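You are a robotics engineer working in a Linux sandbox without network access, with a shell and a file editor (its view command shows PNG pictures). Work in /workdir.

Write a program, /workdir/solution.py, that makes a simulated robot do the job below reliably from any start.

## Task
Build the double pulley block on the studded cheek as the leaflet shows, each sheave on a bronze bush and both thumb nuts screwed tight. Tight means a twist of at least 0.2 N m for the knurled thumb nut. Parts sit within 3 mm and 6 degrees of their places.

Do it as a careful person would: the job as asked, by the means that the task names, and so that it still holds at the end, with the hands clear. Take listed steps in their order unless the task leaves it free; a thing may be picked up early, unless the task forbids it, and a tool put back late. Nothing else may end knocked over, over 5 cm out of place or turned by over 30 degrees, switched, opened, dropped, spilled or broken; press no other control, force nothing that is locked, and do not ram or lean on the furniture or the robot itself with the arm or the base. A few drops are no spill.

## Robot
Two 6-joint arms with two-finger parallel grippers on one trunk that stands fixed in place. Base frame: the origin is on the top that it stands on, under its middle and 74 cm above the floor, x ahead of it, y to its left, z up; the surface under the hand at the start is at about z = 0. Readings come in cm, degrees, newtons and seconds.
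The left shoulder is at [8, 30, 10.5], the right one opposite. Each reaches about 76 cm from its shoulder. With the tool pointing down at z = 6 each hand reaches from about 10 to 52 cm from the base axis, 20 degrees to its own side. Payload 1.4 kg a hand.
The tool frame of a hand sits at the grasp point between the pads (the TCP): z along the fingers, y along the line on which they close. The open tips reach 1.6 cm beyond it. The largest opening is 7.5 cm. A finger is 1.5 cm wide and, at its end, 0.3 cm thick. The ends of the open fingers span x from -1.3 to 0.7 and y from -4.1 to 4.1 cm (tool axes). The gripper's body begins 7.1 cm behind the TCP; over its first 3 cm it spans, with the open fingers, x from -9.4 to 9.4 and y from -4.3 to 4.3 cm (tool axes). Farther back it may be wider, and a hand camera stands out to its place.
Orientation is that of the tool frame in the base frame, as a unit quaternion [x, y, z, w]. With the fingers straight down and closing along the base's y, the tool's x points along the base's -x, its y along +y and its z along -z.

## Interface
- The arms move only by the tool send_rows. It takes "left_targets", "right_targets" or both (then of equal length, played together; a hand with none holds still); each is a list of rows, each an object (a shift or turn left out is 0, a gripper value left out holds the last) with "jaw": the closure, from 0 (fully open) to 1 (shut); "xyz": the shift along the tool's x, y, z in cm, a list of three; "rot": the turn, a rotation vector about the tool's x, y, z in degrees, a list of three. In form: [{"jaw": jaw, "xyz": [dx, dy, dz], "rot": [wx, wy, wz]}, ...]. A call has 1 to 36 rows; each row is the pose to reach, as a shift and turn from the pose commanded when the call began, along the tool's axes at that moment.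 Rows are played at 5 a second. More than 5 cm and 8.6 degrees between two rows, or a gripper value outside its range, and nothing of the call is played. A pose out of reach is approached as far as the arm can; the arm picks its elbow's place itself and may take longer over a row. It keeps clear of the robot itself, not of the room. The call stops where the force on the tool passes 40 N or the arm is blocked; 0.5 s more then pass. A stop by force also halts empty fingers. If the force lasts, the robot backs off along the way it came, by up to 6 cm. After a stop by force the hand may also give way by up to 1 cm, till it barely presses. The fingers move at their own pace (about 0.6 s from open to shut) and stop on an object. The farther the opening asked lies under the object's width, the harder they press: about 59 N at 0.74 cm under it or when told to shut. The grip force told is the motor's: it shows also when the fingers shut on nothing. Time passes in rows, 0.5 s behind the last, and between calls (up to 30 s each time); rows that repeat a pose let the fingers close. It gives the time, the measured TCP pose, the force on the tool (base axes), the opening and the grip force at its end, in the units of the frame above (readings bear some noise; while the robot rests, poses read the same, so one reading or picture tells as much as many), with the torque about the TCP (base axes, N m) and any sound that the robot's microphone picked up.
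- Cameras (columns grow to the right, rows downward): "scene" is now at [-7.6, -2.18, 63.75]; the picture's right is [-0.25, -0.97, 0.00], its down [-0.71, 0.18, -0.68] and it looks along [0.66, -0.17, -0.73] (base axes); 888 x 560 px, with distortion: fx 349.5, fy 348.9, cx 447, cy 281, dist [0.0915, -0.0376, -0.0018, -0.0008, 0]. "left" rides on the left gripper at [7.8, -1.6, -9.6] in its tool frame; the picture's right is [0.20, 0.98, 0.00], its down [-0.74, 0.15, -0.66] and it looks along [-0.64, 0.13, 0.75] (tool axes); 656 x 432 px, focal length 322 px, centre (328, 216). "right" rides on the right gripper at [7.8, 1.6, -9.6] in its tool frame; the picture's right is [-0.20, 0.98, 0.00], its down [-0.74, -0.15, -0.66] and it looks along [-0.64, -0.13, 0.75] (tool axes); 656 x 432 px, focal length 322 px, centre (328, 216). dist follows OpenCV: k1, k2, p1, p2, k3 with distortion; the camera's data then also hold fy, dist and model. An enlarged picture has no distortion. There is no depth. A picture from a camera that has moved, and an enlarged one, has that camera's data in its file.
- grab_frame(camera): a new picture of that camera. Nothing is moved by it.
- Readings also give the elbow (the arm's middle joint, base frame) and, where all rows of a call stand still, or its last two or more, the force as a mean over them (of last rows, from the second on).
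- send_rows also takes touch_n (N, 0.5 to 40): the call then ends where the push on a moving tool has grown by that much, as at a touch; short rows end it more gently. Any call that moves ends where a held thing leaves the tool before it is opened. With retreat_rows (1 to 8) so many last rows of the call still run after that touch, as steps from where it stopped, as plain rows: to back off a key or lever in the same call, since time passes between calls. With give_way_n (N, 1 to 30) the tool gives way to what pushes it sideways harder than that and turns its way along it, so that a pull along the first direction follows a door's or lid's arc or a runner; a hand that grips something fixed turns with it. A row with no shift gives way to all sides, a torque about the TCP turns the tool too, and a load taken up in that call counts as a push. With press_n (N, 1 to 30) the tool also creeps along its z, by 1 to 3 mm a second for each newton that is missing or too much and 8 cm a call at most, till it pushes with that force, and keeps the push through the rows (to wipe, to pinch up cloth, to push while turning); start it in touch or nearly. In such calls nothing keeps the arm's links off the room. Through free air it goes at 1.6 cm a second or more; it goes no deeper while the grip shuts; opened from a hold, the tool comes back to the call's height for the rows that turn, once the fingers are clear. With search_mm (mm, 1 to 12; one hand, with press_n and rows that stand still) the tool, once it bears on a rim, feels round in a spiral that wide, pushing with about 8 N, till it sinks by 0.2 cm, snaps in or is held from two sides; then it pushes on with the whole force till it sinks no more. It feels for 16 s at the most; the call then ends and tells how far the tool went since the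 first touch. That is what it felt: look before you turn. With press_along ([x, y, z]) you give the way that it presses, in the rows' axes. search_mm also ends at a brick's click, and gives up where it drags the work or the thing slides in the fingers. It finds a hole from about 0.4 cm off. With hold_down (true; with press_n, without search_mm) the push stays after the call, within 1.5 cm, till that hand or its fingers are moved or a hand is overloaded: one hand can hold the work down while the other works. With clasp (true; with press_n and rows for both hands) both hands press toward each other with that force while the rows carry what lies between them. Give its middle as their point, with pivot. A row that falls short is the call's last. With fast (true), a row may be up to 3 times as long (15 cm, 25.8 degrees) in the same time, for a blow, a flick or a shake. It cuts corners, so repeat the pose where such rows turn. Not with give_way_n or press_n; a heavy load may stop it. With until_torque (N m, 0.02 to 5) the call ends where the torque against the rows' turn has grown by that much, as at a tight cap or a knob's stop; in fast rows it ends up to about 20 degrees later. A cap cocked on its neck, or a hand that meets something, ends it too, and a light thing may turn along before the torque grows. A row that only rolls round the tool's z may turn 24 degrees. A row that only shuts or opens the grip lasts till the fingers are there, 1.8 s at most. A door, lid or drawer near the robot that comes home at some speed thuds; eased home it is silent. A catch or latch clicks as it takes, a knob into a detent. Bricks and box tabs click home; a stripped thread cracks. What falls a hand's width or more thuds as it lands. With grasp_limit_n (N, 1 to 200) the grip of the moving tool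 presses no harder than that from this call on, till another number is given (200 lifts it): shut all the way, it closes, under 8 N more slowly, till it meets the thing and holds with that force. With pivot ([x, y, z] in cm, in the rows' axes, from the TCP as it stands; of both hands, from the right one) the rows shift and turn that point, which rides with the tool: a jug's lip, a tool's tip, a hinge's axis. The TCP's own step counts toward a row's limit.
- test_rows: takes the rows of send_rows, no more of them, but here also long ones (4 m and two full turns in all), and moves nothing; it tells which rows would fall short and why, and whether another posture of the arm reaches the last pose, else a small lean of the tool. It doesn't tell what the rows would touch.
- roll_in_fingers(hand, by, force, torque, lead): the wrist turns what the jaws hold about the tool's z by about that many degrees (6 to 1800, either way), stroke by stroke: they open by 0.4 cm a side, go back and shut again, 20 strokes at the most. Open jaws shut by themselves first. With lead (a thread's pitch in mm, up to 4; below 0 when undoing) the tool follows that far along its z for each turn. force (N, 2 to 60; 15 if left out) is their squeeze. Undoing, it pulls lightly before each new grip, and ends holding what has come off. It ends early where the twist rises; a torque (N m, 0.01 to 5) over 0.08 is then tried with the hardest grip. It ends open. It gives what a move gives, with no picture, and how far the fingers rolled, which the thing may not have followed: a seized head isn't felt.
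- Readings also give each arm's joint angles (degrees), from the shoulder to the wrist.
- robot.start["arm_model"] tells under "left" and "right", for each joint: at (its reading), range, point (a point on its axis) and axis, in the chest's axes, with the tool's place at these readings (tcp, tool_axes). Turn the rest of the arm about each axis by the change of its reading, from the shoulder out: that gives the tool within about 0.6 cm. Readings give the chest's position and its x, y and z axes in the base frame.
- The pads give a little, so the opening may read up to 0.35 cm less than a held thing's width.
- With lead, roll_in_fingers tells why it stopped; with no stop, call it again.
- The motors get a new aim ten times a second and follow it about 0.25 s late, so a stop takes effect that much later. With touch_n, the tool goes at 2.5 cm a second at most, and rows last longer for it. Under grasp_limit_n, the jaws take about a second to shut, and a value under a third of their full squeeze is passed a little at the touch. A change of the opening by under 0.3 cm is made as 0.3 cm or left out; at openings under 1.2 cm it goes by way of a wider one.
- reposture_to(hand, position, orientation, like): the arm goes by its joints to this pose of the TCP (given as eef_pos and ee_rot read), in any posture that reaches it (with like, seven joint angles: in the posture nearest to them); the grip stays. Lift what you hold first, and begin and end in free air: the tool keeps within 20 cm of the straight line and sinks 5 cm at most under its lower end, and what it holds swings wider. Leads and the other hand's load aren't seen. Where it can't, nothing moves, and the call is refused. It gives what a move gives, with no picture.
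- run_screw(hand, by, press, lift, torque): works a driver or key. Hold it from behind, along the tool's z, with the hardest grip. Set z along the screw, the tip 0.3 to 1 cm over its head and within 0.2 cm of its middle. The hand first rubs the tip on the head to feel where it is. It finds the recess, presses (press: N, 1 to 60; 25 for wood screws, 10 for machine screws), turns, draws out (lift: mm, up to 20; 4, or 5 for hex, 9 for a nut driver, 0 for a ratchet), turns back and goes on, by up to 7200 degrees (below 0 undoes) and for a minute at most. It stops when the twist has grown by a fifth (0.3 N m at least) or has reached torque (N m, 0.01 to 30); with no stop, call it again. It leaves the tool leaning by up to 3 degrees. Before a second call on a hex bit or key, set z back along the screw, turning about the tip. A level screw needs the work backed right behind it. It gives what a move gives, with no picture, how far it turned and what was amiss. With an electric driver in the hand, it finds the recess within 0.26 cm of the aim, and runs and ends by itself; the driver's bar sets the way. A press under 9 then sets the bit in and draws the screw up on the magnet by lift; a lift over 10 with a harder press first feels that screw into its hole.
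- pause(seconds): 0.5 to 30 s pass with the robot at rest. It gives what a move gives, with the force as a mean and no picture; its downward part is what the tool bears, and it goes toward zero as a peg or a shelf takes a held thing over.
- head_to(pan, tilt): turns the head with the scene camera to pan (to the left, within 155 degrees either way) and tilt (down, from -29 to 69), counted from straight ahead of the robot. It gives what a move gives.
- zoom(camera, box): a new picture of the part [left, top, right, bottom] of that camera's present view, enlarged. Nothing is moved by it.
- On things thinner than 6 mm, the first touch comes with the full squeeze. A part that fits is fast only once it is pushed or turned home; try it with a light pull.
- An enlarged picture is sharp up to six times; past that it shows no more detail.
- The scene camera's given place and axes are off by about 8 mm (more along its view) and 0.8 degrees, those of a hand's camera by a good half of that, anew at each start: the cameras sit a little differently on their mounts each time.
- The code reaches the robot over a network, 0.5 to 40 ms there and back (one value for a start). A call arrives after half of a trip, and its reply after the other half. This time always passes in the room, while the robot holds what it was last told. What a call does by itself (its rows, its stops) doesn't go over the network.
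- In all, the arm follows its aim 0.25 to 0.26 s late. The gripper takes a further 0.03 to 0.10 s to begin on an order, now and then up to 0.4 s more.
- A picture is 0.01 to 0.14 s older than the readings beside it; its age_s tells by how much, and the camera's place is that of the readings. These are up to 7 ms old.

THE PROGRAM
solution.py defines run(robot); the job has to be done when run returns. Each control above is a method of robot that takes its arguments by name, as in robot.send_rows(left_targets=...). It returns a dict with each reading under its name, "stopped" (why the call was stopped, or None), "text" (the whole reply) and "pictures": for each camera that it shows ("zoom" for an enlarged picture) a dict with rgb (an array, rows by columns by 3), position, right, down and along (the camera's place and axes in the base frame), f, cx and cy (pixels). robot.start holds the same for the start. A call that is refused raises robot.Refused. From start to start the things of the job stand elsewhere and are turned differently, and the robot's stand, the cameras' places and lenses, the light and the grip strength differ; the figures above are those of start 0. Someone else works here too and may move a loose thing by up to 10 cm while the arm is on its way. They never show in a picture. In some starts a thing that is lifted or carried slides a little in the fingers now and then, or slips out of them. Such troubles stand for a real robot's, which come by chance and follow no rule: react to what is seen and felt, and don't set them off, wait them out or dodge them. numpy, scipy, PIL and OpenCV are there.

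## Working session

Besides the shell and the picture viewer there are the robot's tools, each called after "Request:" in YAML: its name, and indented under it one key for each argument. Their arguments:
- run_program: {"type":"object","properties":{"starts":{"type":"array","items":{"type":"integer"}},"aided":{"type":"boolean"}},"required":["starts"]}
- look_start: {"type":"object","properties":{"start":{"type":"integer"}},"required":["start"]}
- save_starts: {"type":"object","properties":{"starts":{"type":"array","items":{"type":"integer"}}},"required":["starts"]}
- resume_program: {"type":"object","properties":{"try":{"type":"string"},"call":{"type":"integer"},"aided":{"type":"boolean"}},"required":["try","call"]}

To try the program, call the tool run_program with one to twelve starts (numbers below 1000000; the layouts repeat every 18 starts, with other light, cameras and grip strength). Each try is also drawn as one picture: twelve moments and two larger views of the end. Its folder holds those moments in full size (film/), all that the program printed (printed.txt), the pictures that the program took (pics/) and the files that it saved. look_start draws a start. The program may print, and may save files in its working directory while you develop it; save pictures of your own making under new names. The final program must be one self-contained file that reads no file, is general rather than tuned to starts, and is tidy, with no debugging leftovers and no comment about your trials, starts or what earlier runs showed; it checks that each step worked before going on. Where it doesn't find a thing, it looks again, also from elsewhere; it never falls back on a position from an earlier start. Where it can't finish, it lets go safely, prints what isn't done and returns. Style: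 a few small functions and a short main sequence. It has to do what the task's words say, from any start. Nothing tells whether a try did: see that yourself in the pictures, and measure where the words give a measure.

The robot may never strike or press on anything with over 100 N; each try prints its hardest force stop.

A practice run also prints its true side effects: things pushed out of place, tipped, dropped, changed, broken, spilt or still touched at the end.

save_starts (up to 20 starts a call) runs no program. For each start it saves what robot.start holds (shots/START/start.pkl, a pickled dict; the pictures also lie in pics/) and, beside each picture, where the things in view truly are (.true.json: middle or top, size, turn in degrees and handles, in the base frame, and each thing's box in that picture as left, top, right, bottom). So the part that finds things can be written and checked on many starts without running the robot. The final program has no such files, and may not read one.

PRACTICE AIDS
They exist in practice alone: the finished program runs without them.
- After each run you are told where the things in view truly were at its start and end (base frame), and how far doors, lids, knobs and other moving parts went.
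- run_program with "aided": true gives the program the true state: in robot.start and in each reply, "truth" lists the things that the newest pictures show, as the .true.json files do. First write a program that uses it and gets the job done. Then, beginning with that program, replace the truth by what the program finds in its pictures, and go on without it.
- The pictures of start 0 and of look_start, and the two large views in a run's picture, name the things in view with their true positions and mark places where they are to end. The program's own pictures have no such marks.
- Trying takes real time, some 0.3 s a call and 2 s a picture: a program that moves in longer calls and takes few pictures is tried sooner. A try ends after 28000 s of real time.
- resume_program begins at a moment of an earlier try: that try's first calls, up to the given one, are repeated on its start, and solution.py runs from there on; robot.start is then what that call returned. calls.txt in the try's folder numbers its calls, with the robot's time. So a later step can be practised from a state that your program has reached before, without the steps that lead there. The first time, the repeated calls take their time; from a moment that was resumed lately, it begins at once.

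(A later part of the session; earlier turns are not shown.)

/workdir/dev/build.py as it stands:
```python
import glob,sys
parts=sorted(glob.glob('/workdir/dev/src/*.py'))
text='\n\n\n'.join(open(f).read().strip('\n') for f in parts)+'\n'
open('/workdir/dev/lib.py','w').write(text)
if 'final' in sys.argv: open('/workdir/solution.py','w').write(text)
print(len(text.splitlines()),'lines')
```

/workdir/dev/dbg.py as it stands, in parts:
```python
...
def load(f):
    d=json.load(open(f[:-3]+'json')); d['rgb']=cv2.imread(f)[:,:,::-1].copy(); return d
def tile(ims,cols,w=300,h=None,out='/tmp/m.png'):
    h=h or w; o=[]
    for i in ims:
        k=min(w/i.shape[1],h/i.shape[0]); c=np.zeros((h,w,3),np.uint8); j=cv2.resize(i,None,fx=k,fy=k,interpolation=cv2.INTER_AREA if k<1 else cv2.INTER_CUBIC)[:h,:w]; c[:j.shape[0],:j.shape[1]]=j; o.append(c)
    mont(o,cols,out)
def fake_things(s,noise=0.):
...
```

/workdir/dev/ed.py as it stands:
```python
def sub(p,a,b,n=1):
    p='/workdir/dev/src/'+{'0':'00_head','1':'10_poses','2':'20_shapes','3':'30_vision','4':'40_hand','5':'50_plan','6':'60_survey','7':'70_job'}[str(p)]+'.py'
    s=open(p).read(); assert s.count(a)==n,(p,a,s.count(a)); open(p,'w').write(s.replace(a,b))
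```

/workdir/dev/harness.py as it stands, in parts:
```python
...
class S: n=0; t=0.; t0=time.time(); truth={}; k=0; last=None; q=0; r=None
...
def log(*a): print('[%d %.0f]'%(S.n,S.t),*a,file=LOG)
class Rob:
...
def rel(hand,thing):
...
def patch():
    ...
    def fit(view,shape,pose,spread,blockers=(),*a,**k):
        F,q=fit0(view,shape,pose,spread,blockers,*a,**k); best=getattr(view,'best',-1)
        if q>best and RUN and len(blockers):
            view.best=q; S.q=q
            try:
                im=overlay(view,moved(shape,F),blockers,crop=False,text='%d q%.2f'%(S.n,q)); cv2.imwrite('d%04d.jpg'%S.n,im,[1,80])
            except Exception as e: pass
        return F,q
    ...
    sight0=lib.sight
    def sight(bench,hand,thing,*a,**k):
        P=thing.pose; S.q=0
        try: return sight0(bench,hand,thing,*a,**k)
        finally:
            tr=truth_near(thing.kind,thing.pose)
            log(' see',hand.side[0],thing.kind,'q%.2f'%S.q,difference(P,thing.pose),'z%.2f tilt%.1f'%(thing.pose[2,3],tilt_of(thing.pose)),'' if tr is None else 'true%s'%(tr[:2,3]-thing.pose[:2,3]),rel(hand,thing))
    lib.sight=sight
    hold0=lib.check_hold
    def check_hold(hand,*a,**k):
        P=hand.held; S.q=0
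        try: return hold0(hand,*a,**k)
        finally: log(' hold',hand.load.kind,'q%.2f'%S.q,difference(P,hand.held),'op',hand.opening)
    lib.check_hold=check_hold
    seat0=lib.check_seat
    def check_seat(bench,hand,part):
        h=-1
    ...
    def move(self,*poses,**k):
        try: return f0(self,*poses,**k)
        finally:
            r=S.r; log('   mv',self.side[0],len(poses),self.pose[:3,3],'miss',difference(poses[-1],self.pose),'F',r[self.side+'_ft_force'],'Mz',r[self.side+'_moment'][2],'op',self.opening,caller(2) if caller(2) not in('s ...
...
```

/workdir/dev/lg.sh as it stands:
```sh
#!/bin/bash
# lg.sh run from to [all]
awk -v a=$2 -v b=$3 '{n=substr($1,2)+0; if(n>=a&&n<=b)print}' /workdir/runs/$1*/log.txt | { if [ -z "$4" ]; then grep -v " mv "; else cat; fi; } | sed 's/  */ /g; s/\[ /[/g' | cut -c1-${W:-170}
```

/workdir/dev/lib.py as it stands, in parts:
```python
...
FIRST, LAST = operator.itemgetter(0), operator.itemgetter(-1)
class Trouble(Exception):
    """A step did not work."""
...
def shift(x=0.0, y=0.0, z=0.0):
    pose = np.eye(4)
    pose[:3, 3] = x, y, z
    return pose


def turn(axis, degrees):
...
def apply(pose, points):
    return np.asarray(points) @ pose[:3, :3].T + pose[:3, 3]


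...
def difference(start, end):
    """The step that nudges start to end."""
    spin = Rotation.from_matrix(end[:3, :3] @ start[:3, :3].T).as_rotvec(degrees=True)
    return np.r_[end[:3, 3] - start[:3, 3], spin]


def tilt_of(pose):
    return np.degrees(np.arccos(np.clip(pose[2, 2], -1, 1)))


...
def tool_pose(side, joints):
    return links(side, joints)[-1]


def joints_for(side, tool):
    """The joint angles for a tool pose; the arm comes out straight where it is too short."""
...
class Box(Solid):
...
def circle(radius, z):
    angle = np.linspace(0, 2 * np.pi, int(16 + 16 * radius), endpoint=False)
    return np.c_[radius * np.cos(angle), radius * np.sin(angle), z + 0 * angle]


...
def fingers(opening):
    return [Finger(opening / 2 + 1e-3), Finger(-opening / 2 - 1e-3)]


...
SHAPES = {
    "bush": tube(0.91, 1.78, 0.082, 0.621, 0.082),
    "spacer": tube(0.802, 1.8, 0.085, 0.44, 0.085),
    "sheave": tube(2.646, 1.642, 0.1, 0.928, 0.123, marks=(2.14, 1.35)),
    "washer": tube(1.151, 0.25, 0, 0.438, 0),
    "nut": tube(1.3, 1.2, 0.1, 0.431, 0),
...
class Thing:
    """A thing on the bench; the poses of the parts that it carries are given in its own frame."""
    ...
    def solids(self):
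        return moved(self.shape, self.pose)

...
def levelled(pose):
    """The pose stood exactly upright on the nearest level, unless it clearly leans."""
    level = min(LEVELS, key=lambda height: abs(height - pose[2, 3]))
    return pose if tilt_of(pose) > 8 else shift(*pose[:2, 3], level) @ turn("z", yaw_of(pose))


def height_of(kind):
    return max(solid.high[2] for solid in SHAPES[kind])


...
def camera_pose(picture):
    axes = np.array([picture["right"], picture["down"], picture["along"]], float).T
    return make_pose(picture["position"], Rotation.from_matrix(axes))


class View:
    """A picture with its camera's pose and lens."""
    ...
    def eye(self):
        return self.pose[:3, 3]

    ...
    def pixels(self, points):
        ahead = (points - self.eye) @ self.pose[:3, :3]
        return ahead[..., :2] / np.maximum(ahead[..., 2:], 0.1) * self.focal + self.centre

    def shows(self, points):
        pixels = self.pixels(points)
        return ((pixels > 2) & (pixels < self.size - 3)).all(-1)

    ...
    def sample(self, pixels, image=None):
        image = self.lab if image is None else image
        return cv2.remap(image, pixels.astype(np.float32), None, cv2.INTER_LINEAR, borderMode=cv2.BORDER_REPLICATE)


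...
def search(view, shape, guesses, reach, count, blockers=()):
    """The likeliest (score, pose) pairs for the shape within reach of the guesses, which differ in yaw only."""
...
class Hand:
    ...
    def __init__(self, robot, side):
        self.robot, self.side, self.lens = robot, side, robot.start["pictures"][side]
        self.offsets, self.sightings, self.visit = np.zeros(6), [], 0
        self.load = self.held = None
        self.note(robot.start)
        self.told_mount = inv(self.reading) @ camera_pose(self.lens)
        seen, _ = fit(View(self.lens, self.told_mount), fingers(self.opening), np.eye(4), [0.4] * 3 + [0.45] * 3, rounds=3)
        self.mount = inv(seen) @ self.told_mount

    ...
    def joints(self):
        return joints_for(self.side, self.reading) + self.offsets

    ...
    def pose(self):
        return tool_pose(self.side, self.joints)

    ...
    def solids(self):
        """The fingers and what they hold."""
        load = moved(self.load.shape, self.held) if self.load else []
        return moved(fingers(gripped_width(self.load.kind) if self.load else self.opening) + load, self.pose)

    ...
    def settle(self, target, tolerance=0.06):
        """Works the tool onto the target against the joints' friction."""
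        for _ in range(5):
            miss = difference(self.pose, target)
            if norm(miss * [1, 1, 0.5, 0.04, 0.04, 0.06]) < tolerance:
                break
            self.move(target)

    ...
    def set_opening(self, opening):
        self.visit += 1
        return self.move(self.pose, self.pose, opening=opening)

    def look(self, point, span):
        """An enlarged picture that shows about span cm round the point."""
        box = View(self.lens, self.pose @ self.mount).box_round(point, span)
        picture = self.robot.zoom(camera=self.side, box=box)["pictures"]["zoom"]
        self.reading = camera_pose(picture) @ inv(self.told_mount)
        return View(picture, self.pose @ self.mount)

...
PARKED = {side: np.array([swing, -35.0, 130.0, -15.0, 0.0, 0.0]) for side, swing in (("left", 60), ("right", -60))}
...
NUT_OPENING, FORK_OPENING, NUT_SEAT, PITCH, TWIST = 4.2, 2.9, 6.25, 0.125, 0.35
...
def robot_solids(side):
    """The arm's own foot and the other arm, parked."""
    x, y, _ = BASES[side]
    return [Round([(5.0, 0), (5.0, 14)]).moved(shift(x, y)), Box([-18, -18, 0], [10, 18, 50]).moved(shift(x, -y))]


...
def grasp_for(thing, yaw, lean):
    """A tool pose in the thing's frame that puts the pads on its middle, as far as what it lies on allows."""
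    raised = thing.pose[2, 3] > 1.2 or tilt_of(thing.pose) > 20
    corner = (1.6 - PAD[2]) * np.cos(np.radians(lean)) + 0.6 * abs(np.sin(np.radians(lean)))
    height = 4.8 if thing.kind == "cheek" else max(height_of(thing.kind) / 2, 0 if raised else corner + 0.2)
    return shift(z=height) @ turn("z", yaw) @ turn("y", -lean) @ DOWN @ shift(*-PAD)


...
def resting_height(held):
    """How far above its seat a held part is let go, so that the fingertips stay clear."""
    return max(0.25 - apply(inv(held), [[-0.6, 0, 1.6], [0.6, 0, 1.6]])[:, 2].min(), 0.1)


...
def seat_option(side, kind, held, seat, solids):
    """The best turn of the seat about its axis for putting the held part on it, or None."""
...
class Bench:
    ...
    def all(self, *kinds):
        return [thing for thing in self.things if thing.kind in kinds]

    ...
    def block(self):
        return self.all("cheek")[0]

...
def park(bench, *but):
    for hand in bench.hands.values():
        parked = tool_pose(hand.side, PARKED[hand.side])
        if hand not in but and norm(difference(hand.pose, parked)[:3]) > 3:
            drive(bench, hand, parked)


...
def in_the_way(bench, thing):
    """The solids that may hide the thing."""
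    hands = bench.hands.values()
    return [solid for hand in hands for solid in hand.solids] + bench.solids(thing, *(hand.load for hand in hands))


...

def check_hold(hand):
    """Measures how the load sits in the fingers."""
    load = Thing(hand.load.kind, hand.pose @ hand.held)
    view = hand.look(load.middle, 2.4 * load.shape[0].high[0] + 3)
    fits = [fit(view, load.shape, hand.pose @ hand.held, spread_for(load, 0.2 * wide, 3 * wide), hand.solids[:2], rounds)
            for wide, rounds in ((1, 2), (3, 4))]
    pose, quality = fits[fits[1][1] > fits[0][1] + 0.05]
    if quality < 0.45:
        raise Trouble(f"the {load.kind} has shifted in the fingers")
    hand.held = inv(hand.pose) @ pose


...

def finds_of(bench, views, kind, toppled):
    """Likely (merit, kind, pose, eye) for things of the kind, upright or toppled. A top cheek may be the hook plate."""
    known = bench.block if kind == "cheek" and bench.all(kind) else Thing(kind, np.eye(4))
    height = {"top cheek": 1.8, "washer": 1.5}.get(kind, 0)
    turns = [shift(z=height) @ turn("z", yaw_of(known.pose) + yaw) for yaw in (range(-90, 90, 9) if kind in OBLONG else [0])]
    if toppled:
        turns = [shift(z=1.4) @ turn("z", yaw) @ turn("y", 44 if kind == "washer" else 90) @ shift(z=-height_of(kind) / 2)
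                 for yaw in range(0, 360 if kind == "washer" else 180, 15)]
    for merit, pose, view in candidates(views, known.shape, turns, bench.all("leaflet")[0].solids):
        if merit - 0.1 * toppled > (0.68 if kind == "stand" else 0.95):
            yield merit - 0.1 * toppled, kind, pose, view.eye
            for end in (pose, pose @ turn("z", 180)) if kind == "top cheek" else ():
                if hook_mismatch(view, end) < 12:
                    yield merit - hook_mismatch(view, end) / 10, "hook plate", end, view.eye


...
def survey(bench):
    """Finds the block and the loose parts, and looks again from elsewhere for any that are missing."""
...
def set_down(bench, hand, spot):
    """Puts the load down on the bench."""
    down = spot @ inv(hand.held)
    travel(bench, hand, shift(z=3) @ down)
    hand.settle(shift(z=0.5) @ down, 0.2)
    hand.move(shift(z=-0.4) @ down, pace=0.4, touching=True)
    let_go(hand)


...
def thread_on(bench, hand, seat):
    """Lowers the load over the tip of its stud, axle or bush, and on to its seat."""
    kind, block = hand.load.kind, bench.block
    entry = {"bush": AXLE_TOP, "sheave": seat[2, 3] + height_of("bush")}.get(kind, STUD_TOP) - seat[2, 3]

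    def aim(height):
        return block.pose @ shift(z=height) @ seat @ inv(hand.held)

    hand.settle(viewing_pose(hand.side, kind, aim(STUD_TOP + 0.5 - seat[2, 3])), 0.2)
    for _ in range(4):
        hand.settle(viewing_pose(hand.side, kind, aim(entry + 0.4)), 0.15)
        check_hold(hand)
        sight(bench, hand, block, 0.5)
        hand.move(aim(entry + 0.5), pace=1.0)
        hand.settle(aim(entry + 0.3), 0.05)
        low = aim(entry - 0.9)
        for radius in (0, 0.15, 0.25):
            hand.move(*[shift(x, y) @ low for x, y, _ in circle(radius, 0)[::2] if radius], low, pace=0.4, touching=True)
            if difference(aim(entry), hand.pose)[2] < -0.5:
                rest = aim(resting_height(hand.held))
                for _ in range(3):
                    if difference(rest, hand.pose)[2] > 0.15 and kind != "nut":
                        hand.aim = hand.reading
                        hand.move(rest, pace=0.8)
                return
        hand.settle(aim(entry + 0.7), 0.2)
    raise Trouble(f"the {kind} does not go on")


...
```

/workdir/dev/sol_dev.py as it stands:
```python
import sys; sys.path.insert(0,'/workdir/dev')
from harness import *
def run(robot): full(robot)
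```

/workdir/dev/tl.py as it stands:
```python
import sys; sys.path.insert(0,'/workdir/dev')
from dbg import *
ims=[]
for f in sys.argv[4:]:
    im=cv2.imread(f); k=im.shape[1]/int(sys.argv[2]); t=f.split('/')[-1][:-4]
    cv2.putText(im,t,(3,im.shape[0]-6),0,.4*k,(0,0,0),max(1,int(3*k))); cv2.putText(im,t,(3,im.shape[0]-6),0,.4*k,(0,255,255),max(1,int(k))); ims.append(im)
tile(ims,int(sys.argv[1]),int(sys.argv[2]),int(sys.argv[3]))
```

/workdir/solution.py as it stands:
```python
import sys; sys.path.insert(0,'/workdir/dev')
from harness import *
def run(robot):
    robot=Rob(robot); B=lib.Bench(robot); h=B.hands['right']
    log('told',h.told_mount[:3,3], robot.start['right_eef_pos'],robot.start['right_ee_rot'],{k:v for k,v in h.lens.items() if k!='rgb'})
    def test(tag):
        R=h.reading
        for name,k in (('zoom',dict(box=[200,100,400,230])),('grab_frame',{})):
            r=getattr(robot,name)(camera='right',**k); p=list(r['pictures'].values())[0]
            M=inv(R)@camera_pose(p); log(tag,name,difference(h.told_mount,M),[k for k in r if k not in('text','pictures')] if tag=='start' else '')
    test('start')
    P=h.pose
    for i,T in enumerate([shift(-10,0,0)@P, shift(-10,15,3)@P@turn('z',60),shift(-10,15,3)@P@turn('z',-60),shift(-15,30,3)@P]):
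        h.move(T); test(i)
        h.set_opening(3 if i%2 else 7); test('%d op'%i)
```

```bash
cd /workdir; cat > dev/t20.py <<'E'
# colours of the small parts in the scene pictures
from harness import *
import glob,json
def views_of(d):
    if os.path.exists(d+'/survey.pkl'):
        x=pickle.load(open(d+'/survey.pkl','rb')); return [(c*[1,1,0],10,View(p,camera_pose(p))) for c,p in x['tiles']]
    out=[]
    for f in sorted(glob.glob(d+'/pics/*zoom.json'),key=lambda f:int(f.split('/')[-1].split('_')[0]))[1:22]:
        p=json.load(open(f)); p['rgb']=cv2.imread(f[:-4]+'png')[:,:,::-1]; V=View(p,camera_pose(p))
        if V.eye[2]>50: out.append((None,10,V))
    return out
if __name__=='__main__':
  ims=[]
  for d in sorted(glob.glob('runs/02[012]_*')):
    s=int(re.search(r'start(\d+)',d).group(1)); Vs=views_of(d); out={}
    for t in fake_things(s):
        if t.kind not in('nut','washer','bush','spacer'): continue
        vs=[v for _,_,v in Vs if v.shows(t.middle)]
        if not vs or tilt_of(t.pose)>8: continue
        v=min(vs,key=lambda v:norm(v.pixels(t.middle)-v.size/2))
        c=search(v,t.shape,[t.pose],2.8,3); 
        if not c: continue
        P,q=max((fit(v,t.shape,p,[.2,.2,.3,1,1,0],rounds=1) for _,p in c),key=LAST)
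        S_=SHAPES[t.kind][0]; r=(S_.radius+S_.bores[0][1][:,0].max())/2-.03
        col=np.median(v.sample(v.pixels(apply(P,circle(r,S_.high[2])))[None])[0],axis=0)
        out.setdefault(t.kind,[]).append('%.0f/%.0f/%.0f'%tuple(col))
        u=v.pixels(apply(P,[0,0,.5])).astype(int); im=cv2.copyMakeBorder(v.rgb[:,:,::-1],50,50,50,50,0)[u[1]:u[1]+100,u[0]:u[0]+100]; ims.append(im)
    print(s,out)
  tile(ims,16,80,80)
E
OMP_NUM_THREADS=1 python3 dev/t20.py
```

```text
14 {'bush': ['55/10/50', '52/10/49'], 'nut': ['32/2/3', '56/12/60'], 'spacer': ['67/2/6', '61/2/7', '54/3/9', '43/4/13'], 'washer': ['50/3/11']}
19 {'bush': ['82/-1/14', '76/-0/23'], 'nut': ['77/-1/24', '78/-1/23'], 'spacer': ['79/-3/-6', '78/-3/-6', '79/-3/-6', '73/-2/-4'], 'washer': ['72/-2/-5', '75/-3/-6']}
20 {'bush': ['47/7/48', '59/5/39'], 'nut': ['66/4/36', '71/3/28'], 'spacer': ['55/0/3', '75/-0/-2', '55/0/3', '60/1/1'], 'washer': ['57/0/2', '57/0/2']}
21 {'bush': ['39/5/42', '32/4/33'], 'nut': ['41/5/47', '42/5/49'], 'spacer': ['56/-2/-5', '57/-1/-4', '44/-1/-3', '57/-2/-4'], 'washer': ['45/-1/-2', '49/-1/-2']}
26 {'bush': ['61/5/41', '57/6/41'], 'nut': ['57/7/50', '82/3/23'], 'spacer': ['44/2/3', '61/1/-1', '61/1/-2', '62/1/-2'], 'washer': ['58/1/-1']}
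27 {'bush': ['51/2/42', '49/2/38'], 'nut': ['67/0/41', '62/1/41'], 'spacer': ['74/-2/-8', '53/-2/-8', '58/-2/-8', '58/-2/-8'], 'washer': ['55/-2/-9', '57/-2/-10']}
35 {'bush': ['60/5/46', '49/7/47'], 'nut': ['66/4/48', '52/7/56'], 'spacer': ['65/-1/-0', '67/-1/-1', '62/-0/2', '69/-1/-0'], 'washer': ['50/-0/3', '55/-0/2']}
12 {'bush': ['56/4/44', '39/7/44'], 'nut': ['58/5/49', '57/5/50'], 'spacer': ['71/-1/-3', '63/-1/-3', '50/1/4', '63/-1/-0'], 'washer': ['59/-0/-1', '53/-0/1']}
```

View /tmp/m.png

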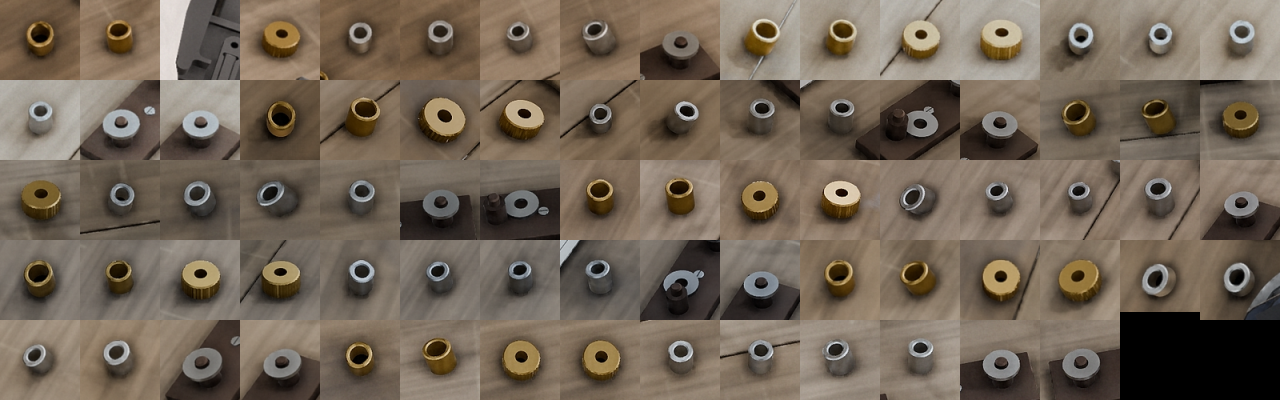

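```bash
cd /workdir; dev/lg.sh 022 667 681 all | grep -v settle | cut -c1-130; cat > dev/t21.py <<'E'
from harness import *
B,n=pickle.load(open('runs/022_start12/cp_12.pkl','rb')); h=B.hands['right']; t=B.all('top cheek')[0]
seat=B.block.pose@shift(z=5.2); sol=B.solids(t)
for lean in (0,6):
  for dz in (-.3,-.2,-.1,0,.1):
    held=inv(shift(z=dz)@grasp_for(Thing(t.kind,levelled(t.pose)),0,lean)); print(lean,dz,seat_option('right','top cheek',held,seat,sol),seat_option('right','top cheek',held@turn('z',180),seat,sol),resting_height(held).round(2))
held=inv(grasp_for(Thing(t.kind,levelled(t.pose)),0,0))
for yaw in (0,180): print(joints_for('right',seat@turn('z',yaw)@inv(held)).round())
E
OMP_NUM_THREADS=1 python3 dev/t21.py
```

```text
[667 879] seat top cheek q0.27 dz -6.20
[667 879] grasp top cheek right [34.5 -31.41 1.8 ] tilt0 lean0
[668 888] mv l 32 [11.92 40.15 11.28] miss [0.11 0.08 -0.26 0.11 -0.06 -0.05] F [2.1, -0.2, 1.2] Mz -0.02 op 7.47 drive
[669 894] mv r 24 [34.53 -31.38 5.96] miss [0.03 -0.07 0.26 -0.33 -0.51 0.04] F [0.0, -1.6, 2.4] Mz 0.07 op 7.12 drive
[670 894] see r top cheek q0.88 [0.05 0.11 -0.11 -0.23 0.07 -1.85] z1.69 tilt0.2 true[1.25 0.71]
[672 895] see r top cheek q0.84 [0.01 -0. -0.01 0.1 -0.23 -0.06] z1.69 tilt0.2 true[1.24 0.71]
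[673 896] mv r 1 [34.67 -31.17 3.49] miss [0.11 0.04 0.06 -0.06 -0.01 -0.37] F [-0.5, -0.3, 1.7] Mz 0.02 op 7.12 pick
[677 900] mv r 2 [34.51 -31.17 3.05] miss [-0.01 0.03 0.01 -0.1 0.23 0.01] F [-1.5, 0.0, 0.7] Mz -0.07 op 5.82 pick
[678 901] mv r 1 [34.32 -31.21 3.84] miss [-0.23 -0.01 -0.7 0.07 1.31 -0.01] F [-2.1, 0.6, -5.1] Mz 0.0 op 5.82 pick
[680 901] hold top cheek q0.72 [0.13 -0. 0.08 -0.6 -0.24 0.07] op 5.82
[680 901] SETBACK there is no way to put the top cheek on < attempt add_part put_on
[681 903] mv r 1 [34.46 -31.36 10.52] miss [-0.08 0.11 -0.19 0.11 0.27 0.11] F [-3.8, 1.5, -6.9] Mz 0.02 op 5.82 lift
[681 903] SETBACK there is no free way for the arm < attempt clear_hands park drive route
0 -0.3 0 180 0.7
0 -0.2 0 180 0.6
0 -0.1 0 180 0.5
0 0 0 180 0.4
0 0.1 0 180 0.3
6 -0.3 0 180 0.77
6 -0.2 0 180 0.67
6 -0.1 0 180 0.57
6 0 0 180 0.47
6 0.1 0 180 0.37
[ 68.  28.  83. -21.   1.  48.]
[  57.   17.   99.  -26.    1. -121.]
```

```bash
cd /workdir; dev/lg.sh 022 664 667 | grep -v SORT| cut -c1-130;  dev/lg.sh 022 893 912 | grep -v SORT| cut -c1-130; python3 dev/tl.py 2 656 432 runs/022_start12/d066[67].jpg
```

```text
[666 879] see l cheek q0.56 [0.38 1.85 -0.01 0.01 0.04 -0.46] z-0.01 tilt0.0 true[0.79 -0.13]
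[667 879] seat top cheek q0.27 dz -6.20
[667 879] grasp top cheek right [34.5 -31.41 1.8 ] tilt0 lean0
[896 1132] see l cheek q0.41 [0. 0. 0. 0. 0. 0.] z0.00 tilt0.0 true[1.12 1.63]
[896 1132] seat top cheek q0.41 dz -6.20
[896 1132] grasp top cheek right [34.64 -31.45 1.8 ] tilt0 lean6
[899 1147] see r top cheek q0.85 [0.03 -0.02 -0.06 -0.26 -0.08 -1.85] z1.74 tilt0.3 true[1.23 0.78]
[901 1148] see r top cheek q0.83 [-0.02 -0.04 0.01 -0.11 -0.1 0. ] z1.75 tilt0.4 true[1.25 0.82]
[907 1154] hold top cheek q0.73 [0.12 -0. -0. -0.45 -0.33 0.19] op 5.84
[909 1162] see r cheek q0.61 [0.3 1.59 0.06 0.43 -0.5 -0.66] z0.06 tilt0.7 true[0.82 0.04]
[911 1165] hold top cheek q0.76 [0.01 0. 0.03 0.38 -0.19 -0.15] op 5.82
[912 1165] see r cheek q0.63 [-0.09 -0. -0.01 -0.05 0.6 -0.53] z0.05 tilt0.4 true[0.91 0.05]
```

View /tmp/m.png

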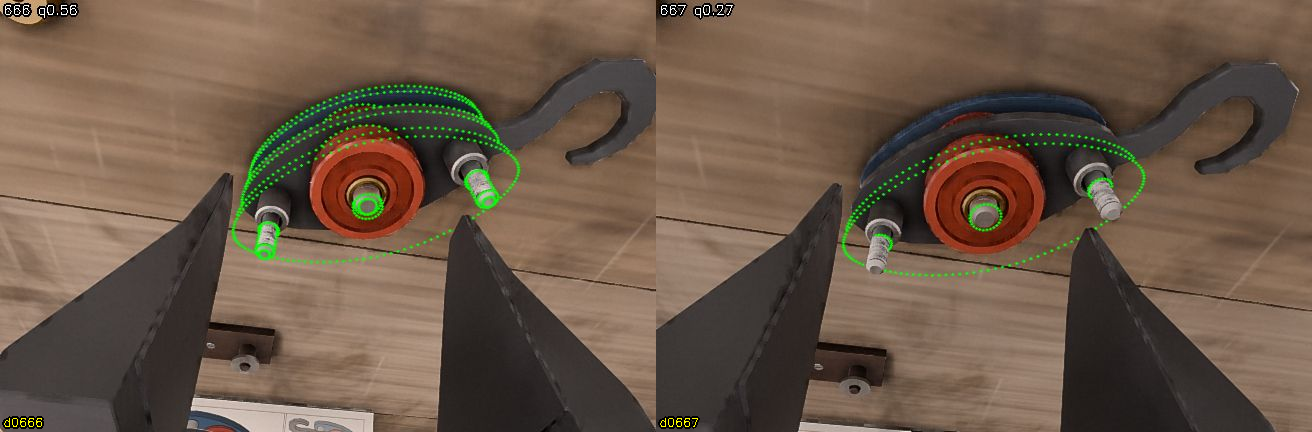

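```bash
cd /workdir; dev/lg.sh 022 1568 1580 all | grep -E "stroke" | cut -c1-140; dev/lg.sh 022 1692 1703 all | grep -E "stroke" | cut -c1-140
PYTHONPATH=dev:$PYTHONPATH python3 - <<'E'
from ed import sub
sub(4,'''        picture = self.robot.zoom(camera=self.side, box=box)["pictures"]["zoom"]
        self.reading = camera_pose(picture) @ inv(self.told_mount)
        return View(picture, self.pose @ self.mount)''','''        return View(self.robot.zoom(camera=self.side, box=box)["pictures"]["zoom"], self.pose @ self.mount)''')
sub(4,'''        self.told_mount = inv(self.reading) @ camera_pose(self.lens)
        seen, _ = fit(View(self.lens, self.told_mount), fingers(self.opening), np.eye(4), [0.4] * 3 + [0.45] * 3, rounds=3)
        self.mount = inv(seen) @ self.told_mount''','''        told_mount = inv(self.reading) @ camera_pose(self.lens)
        seen, _ = fit(View(self.lens, told_mount), fingers(self.opening), np.eye(4), [0.4] * 3 + [0.45] * 3, rounds=3)
        self.mount = inv(seen) @ told_mount''')
sub(5,'Box([-18, -18, 0], [10, 18, 50])','Box([-18, -17, 0], [6, 17, 50])')
sub(6,'''        parked = tool_pose(hand.side, PARKED[hand.side])
''','''        parked = tool_pose(hand.side, PARKED[hand.side] + [0, 0, 0, 0, 0, 90 if hand.load else 0])
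''')
sub(6,'''def finds_of(''','''def metal_mismatch(view, kind, pose):
    """From 0 to 1, how far a part is from the colour of its metal: yellow for bronze and brass, grey for steel."""
    ring = apply(pose, circle(0.8 * SHAPES[kind][0].high[0], height_of(kind) / 2))
    yellow = np.median(view.sample(view.pixels(ring)[None])[0, :, 2])
    excess = {"bush": 22 - yellow, "nut": 22 - yellow, "spacer": yellow - 12, "washer": yellow - 12}
    return np.clip(excess.get(kind, 0) / 15, 0, 1)


def finds_of(''')
sub(6,'''        if merit - 0.1 * toppled > (0.68 if kind == "stand" else 0.95):
            yield merit - 0.1 * toppled, kind, pose, view.eye
''','''        merit -= 0.1 * toppled + 0.4 * metal_mismatch(view, kind, pose)
        if merit > (0.68 if kind == "stand" else 0.95):
            yield merit, kind, pose, view.eye
''')
sub(6,'''def check_hold(hand):''','''def glance(bench, hand):
    """Corrects the block's place by what the camera sees of it past the load."""
    block = bench.block
    view = hand.look(block.middle, 17)
    pose, quality = fit(view, block.shape, block.pose, [0.15, 0.15, 0, 0, 0, 0], in_the_way(bench, block))
    if quality > 0.45:
        block.pose = pose


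def check_hold(hand):''')
sub(7,'''        hand.move(aim(entry + 0.5), pace=1.0)
        hand.settle(aim(entry + 0.3), 0.05)
''','''        hand.move(aim(entry + 0.5), pace=1.0)
        for _ in range(5):
            hand.settle(aim(entry + 0.35), 0.06)
            glance(bench, hand)
            if norm(difference(hand.pose, aim(entry + 0.35))[:2]) < 0.1:
                break
''')
sub(7,'''    down = spot @ inv(hand.held)
''','''    down, bench.pending = spot @ inv(hand.held), None
''')
E
python3 - <<'E'
s=open('/workdir/dev/harness.py').read()
s=s.replace("    hold0=lib.check_hold","""    gl0=lib.glance
    def glance(bench,hand):
        P=bench.block.pose; S.q=0; gl0(bench,hand); L=inv(bench.block.pose)@hand.pose@hand.held
        log(' glance q%.2f'%S.q,difference(P,bench.block.pose)[:2],'off',L[:3,3],rel(hand,bench.block))
    lib.glance=glance
    hold0=lib.check_hold""")
open('/workdir/dev/harness.py','w').write(s)
E
python3 dev/build.py; cp dev/sol_dev.py solution.py; OMP_NUM_THREADS=1 python3 dev/t17.py 19 2>&1 | head -3
```

```text
[1568 2108] mv l 27 [20.18 7.54 8.21] miss [0.07 0.04 0.04 -0.1 0.18 0.64] F [1.7, -2.6, 1.0] Mz 0.07 op 2.46 stroke
[1569 2109] mv l 2 [20.22 7.58 8.2 ] miss [0.04 0.04 -0.01 -0.17 -0.28 0.22] F [1.9, -0.8, 0.6] Mz 0.02 op 4.16 stroke
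[1570 2112] mv l 13 [20.13 7.42 8.23] miss [0.02 -0.08 0.06 0.27 0.01 -0.93] F [3.6, -4.1, 0.4] Mz -0.05 op 4.16 stroke
[1570 2112] stroke 181 (False,) z6.27
[1571 2113] mv l 2 [20.07 7.5 8.21] miss [-0.06 0.08 -0.02 0.17 0.19 0.36] F [2.0, -1.7, 1.1] Mz -0.05 op 2.41 stroke
[1572 2120] mv l 27 [20.15 7.58 8.31] miss [0.04 0.08 0.2 -0.65 0.38 31.25] F [0.5, 1.3, 1.3] Mz -0.03 op 2.31 stroke
[1573 2121] mv l 2 [20.13 7.58 8.3 ] miss [-0.02 0. -0.01 0. -0. 0.1 ] F [-0.5, 1.1, -0.6] Mz -0.04 op 4.21 stroke
[1574 2124] mv l 11 [20.06 7.35 8.09] miss [-0.05 -0.15 -0.02 0.08 -0.1 -0.1 ] F [2.1, -3.6, -0.2] Mz -0.07 op 4.21 stroke
[1574 2124] stroke 151 (True,) z6.21
[1576 2126] mv l 2 [20.07 7.54 8.05] miss [-0.05 0.05 -0.01 0.21 0.09 -0. ] F [-1.2, -0.8, -0.9] Mz 0.05 op 2.44 stroke
[1577 2127] mv l 27 [20.67 7.79 8.04] miss [0.56 0.29 -0.02 0.38 0.47 -170.94] F [1.3, -0.5, 0.6] Mz -0.06 op 2.43 stroke
[1578 2128] mv l 2 [20.64 7.76 8.04] miss [-0.04 -0.03 -0. 0. -0. -0. ] F [0.8, 0.8, -0.3] Mz -0.04 op 4.22 stroke
[1579 2129] mv l 1 [20.17 7.49 8.05] miss [0.06 -0.01 -0.01 -0.02 0.13 -0.09] F [-0.4, 2.7, -1.8] Mz -0.1 op 4.22 stroke
[1579 2129] stroke 12 (True,) z6.16
[1692 2347] mv r 11 [23.65 -1.4 8.1 ] miss [-0.02 -0.03 -0.06 -0.62 -0.19 1.49] F [4.7, 4.5, 1.4] Mz 0.16 op 2.31 stroke
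[1693 2348] mv r 2 [23.62 -1.4 8.07] miss [-0.03 -0. -0.03 -0.07 0.14 0. ] F [-0.9, -1.6, 0.0] Mz -0.03 op 4.22 stroke
[1694 2350] mv r 6 [23.8 -1.37 8.23] miss [0.13 0.01 0.07 0.17 -0.22 -0.09] F [2.1, 3.4, 2.1] Mz -0.13 op 4.22 stroke
[1694 2350] stroke 82 (False,) z6.26
[1695 2351] mv r 2 [23.71 -1.35 8.21] miss [-0.1 0.02 -0.03 0. -0. 0.26] F [1.0, 1.3, 0.4] Mz 0.0 op 2.31 stroke
[1696 2357] mv r 11 [22.77 -1.52 8.17] miss [-0.9 -0.15 0.01 -0.45 1.2 5.18] F [-2.5, 0.2, -5.8] Mz -0.04 op 2.31 stroke
[1697 2358] mv r 2 [22.8 -1.52 8.17] miss [0.03 0. 0. -0. 0. 0. ] F [-1.0, -0.5, -0.1] Mz 0.02 op 4.22 stroke
[1698 2360] mv r 6 [23.76 -1.43 8.22] miss [0.08 -0.06 0.06 -0.04 -0.09 -0.75] F [-3.8, -6.5, -2.7] Mz -0.03 op 4.22 stroke
[1698 2360] stroke 79 (True,) z6.26
[1699 2361] mv r 2 [23.58 -1.12 8.21] miss [-0.18 0.31 -0. 0.98 0.62 0.26] F [-1.0, -0.6, 0.1] Mz 0.03 op 2.34 stroke
[1700 2362] mv r 11 [23.61 -0.89 8.08] miss [-0.07 0.49 -0.08 0.91 -1.06 79.32] F [-0.3, -0.9, -1.4] Mz -0.09 op 0.0 stroke
[1701 2364] mv r 2 [23.37 -1.04 8.18] miss [-0.23 -0.15 0.09 -0.48 0.29 0.28] F [0.5, 0.8, 0.4] Mz -0.01 op 4.22 stroke
[1702 2364] mv r 1 [23.53 -1.52 8.28] miss [-0.15 -0.15 0.12 -0.09 0.28 -0.19] F [2.2, 2.2, 2.0] Mz -0.04 op 4.22 stroke
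[1702 2364] stroke 9 (True,) z6.26
1392 lines
19 bu1.0,-0.5 | bu1.0,-0.3 | ho1.6,-0.6 r[ 0.  0. -0.] | ra1.6,-0.6 | nu1.1,-0.2 | nu1.7,-0.3 | le2.0,0.9 r[ 0.  0. -2.] | sh0.4,0.1 | sh1.3,-0.4 | sp0.5,-0.0 | sp0.6,-0.1 | sp0.7,-0.1 | sp0.8,-0.1 | ch0.6,0.0 | wa1.1,-0.0 | wa1.3,-0.0 | to1.8,-0.5 | st1.0,-0.2 | po0.0,0.0 30s
   hook [25.6 35.  40.2 37.9  0.9 23.3 25.7 35.1  0.9 23.4 25.6 35. ]
```

```bash
cd /workdir; PYTHONPATH=dev:$PYTHONPATH python3 - <<'E'
from ed import sub
sub(7,'''    angle = abs(hand.joints[5] - before)
    hand.set_opening(NUT_OPENING)
    hand.move(*grips[int(angle / 7.5) // 2 * 2::-2], fast=True)
    return angle, "torque" in (stopped or "")''','''    angle, twisted = abs(hand.joints[5] - before), "torque" in (stopped or "") and hand.opening > 2
    hand.set_opening(NUT_OPENING)
    hand.move(*grips[int(angle / 7.5) // 2 * 2::-2], fast=True)
    return angle, twisted''')
sub(7,'''    sight(bench, hand, block, 1.5)
    turned, stops = 0, 0
    while stops < 2:
        if turned > 3600:
            raise Trouble("the nut does not come tight")
''','''    turned, stops = 0, 0
    while stops < 2:
        if turned > 3600:
            raise Trouble("the nut does not come tight")
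        sight(bench, hand, block, 1.5)
''')
E
python3 dev/build.py; cat > dev/sm.sh <<'E'
#!/bin/bash
# summary of runs: sm.sh 025
for d in /workdir/runs/$1*; do echo "== $(basename $d) $(grep CHECKPOINT $d/log.txt | tail -1 | cut -c1-48) | $(tail -1 $d/log.txt | cut -c1-90)"; grep -E "SETBACK|SOUND|Traceback|Error|STOPPED" $d/log.txt | grep -v "torque grew" | sed 's/attempt //; s/SETBACK //' | cut -c1-${W:-130} | head -${N:-12}; done
E
chmod +x dev/sm.sh
```

```text
1392 lines
```

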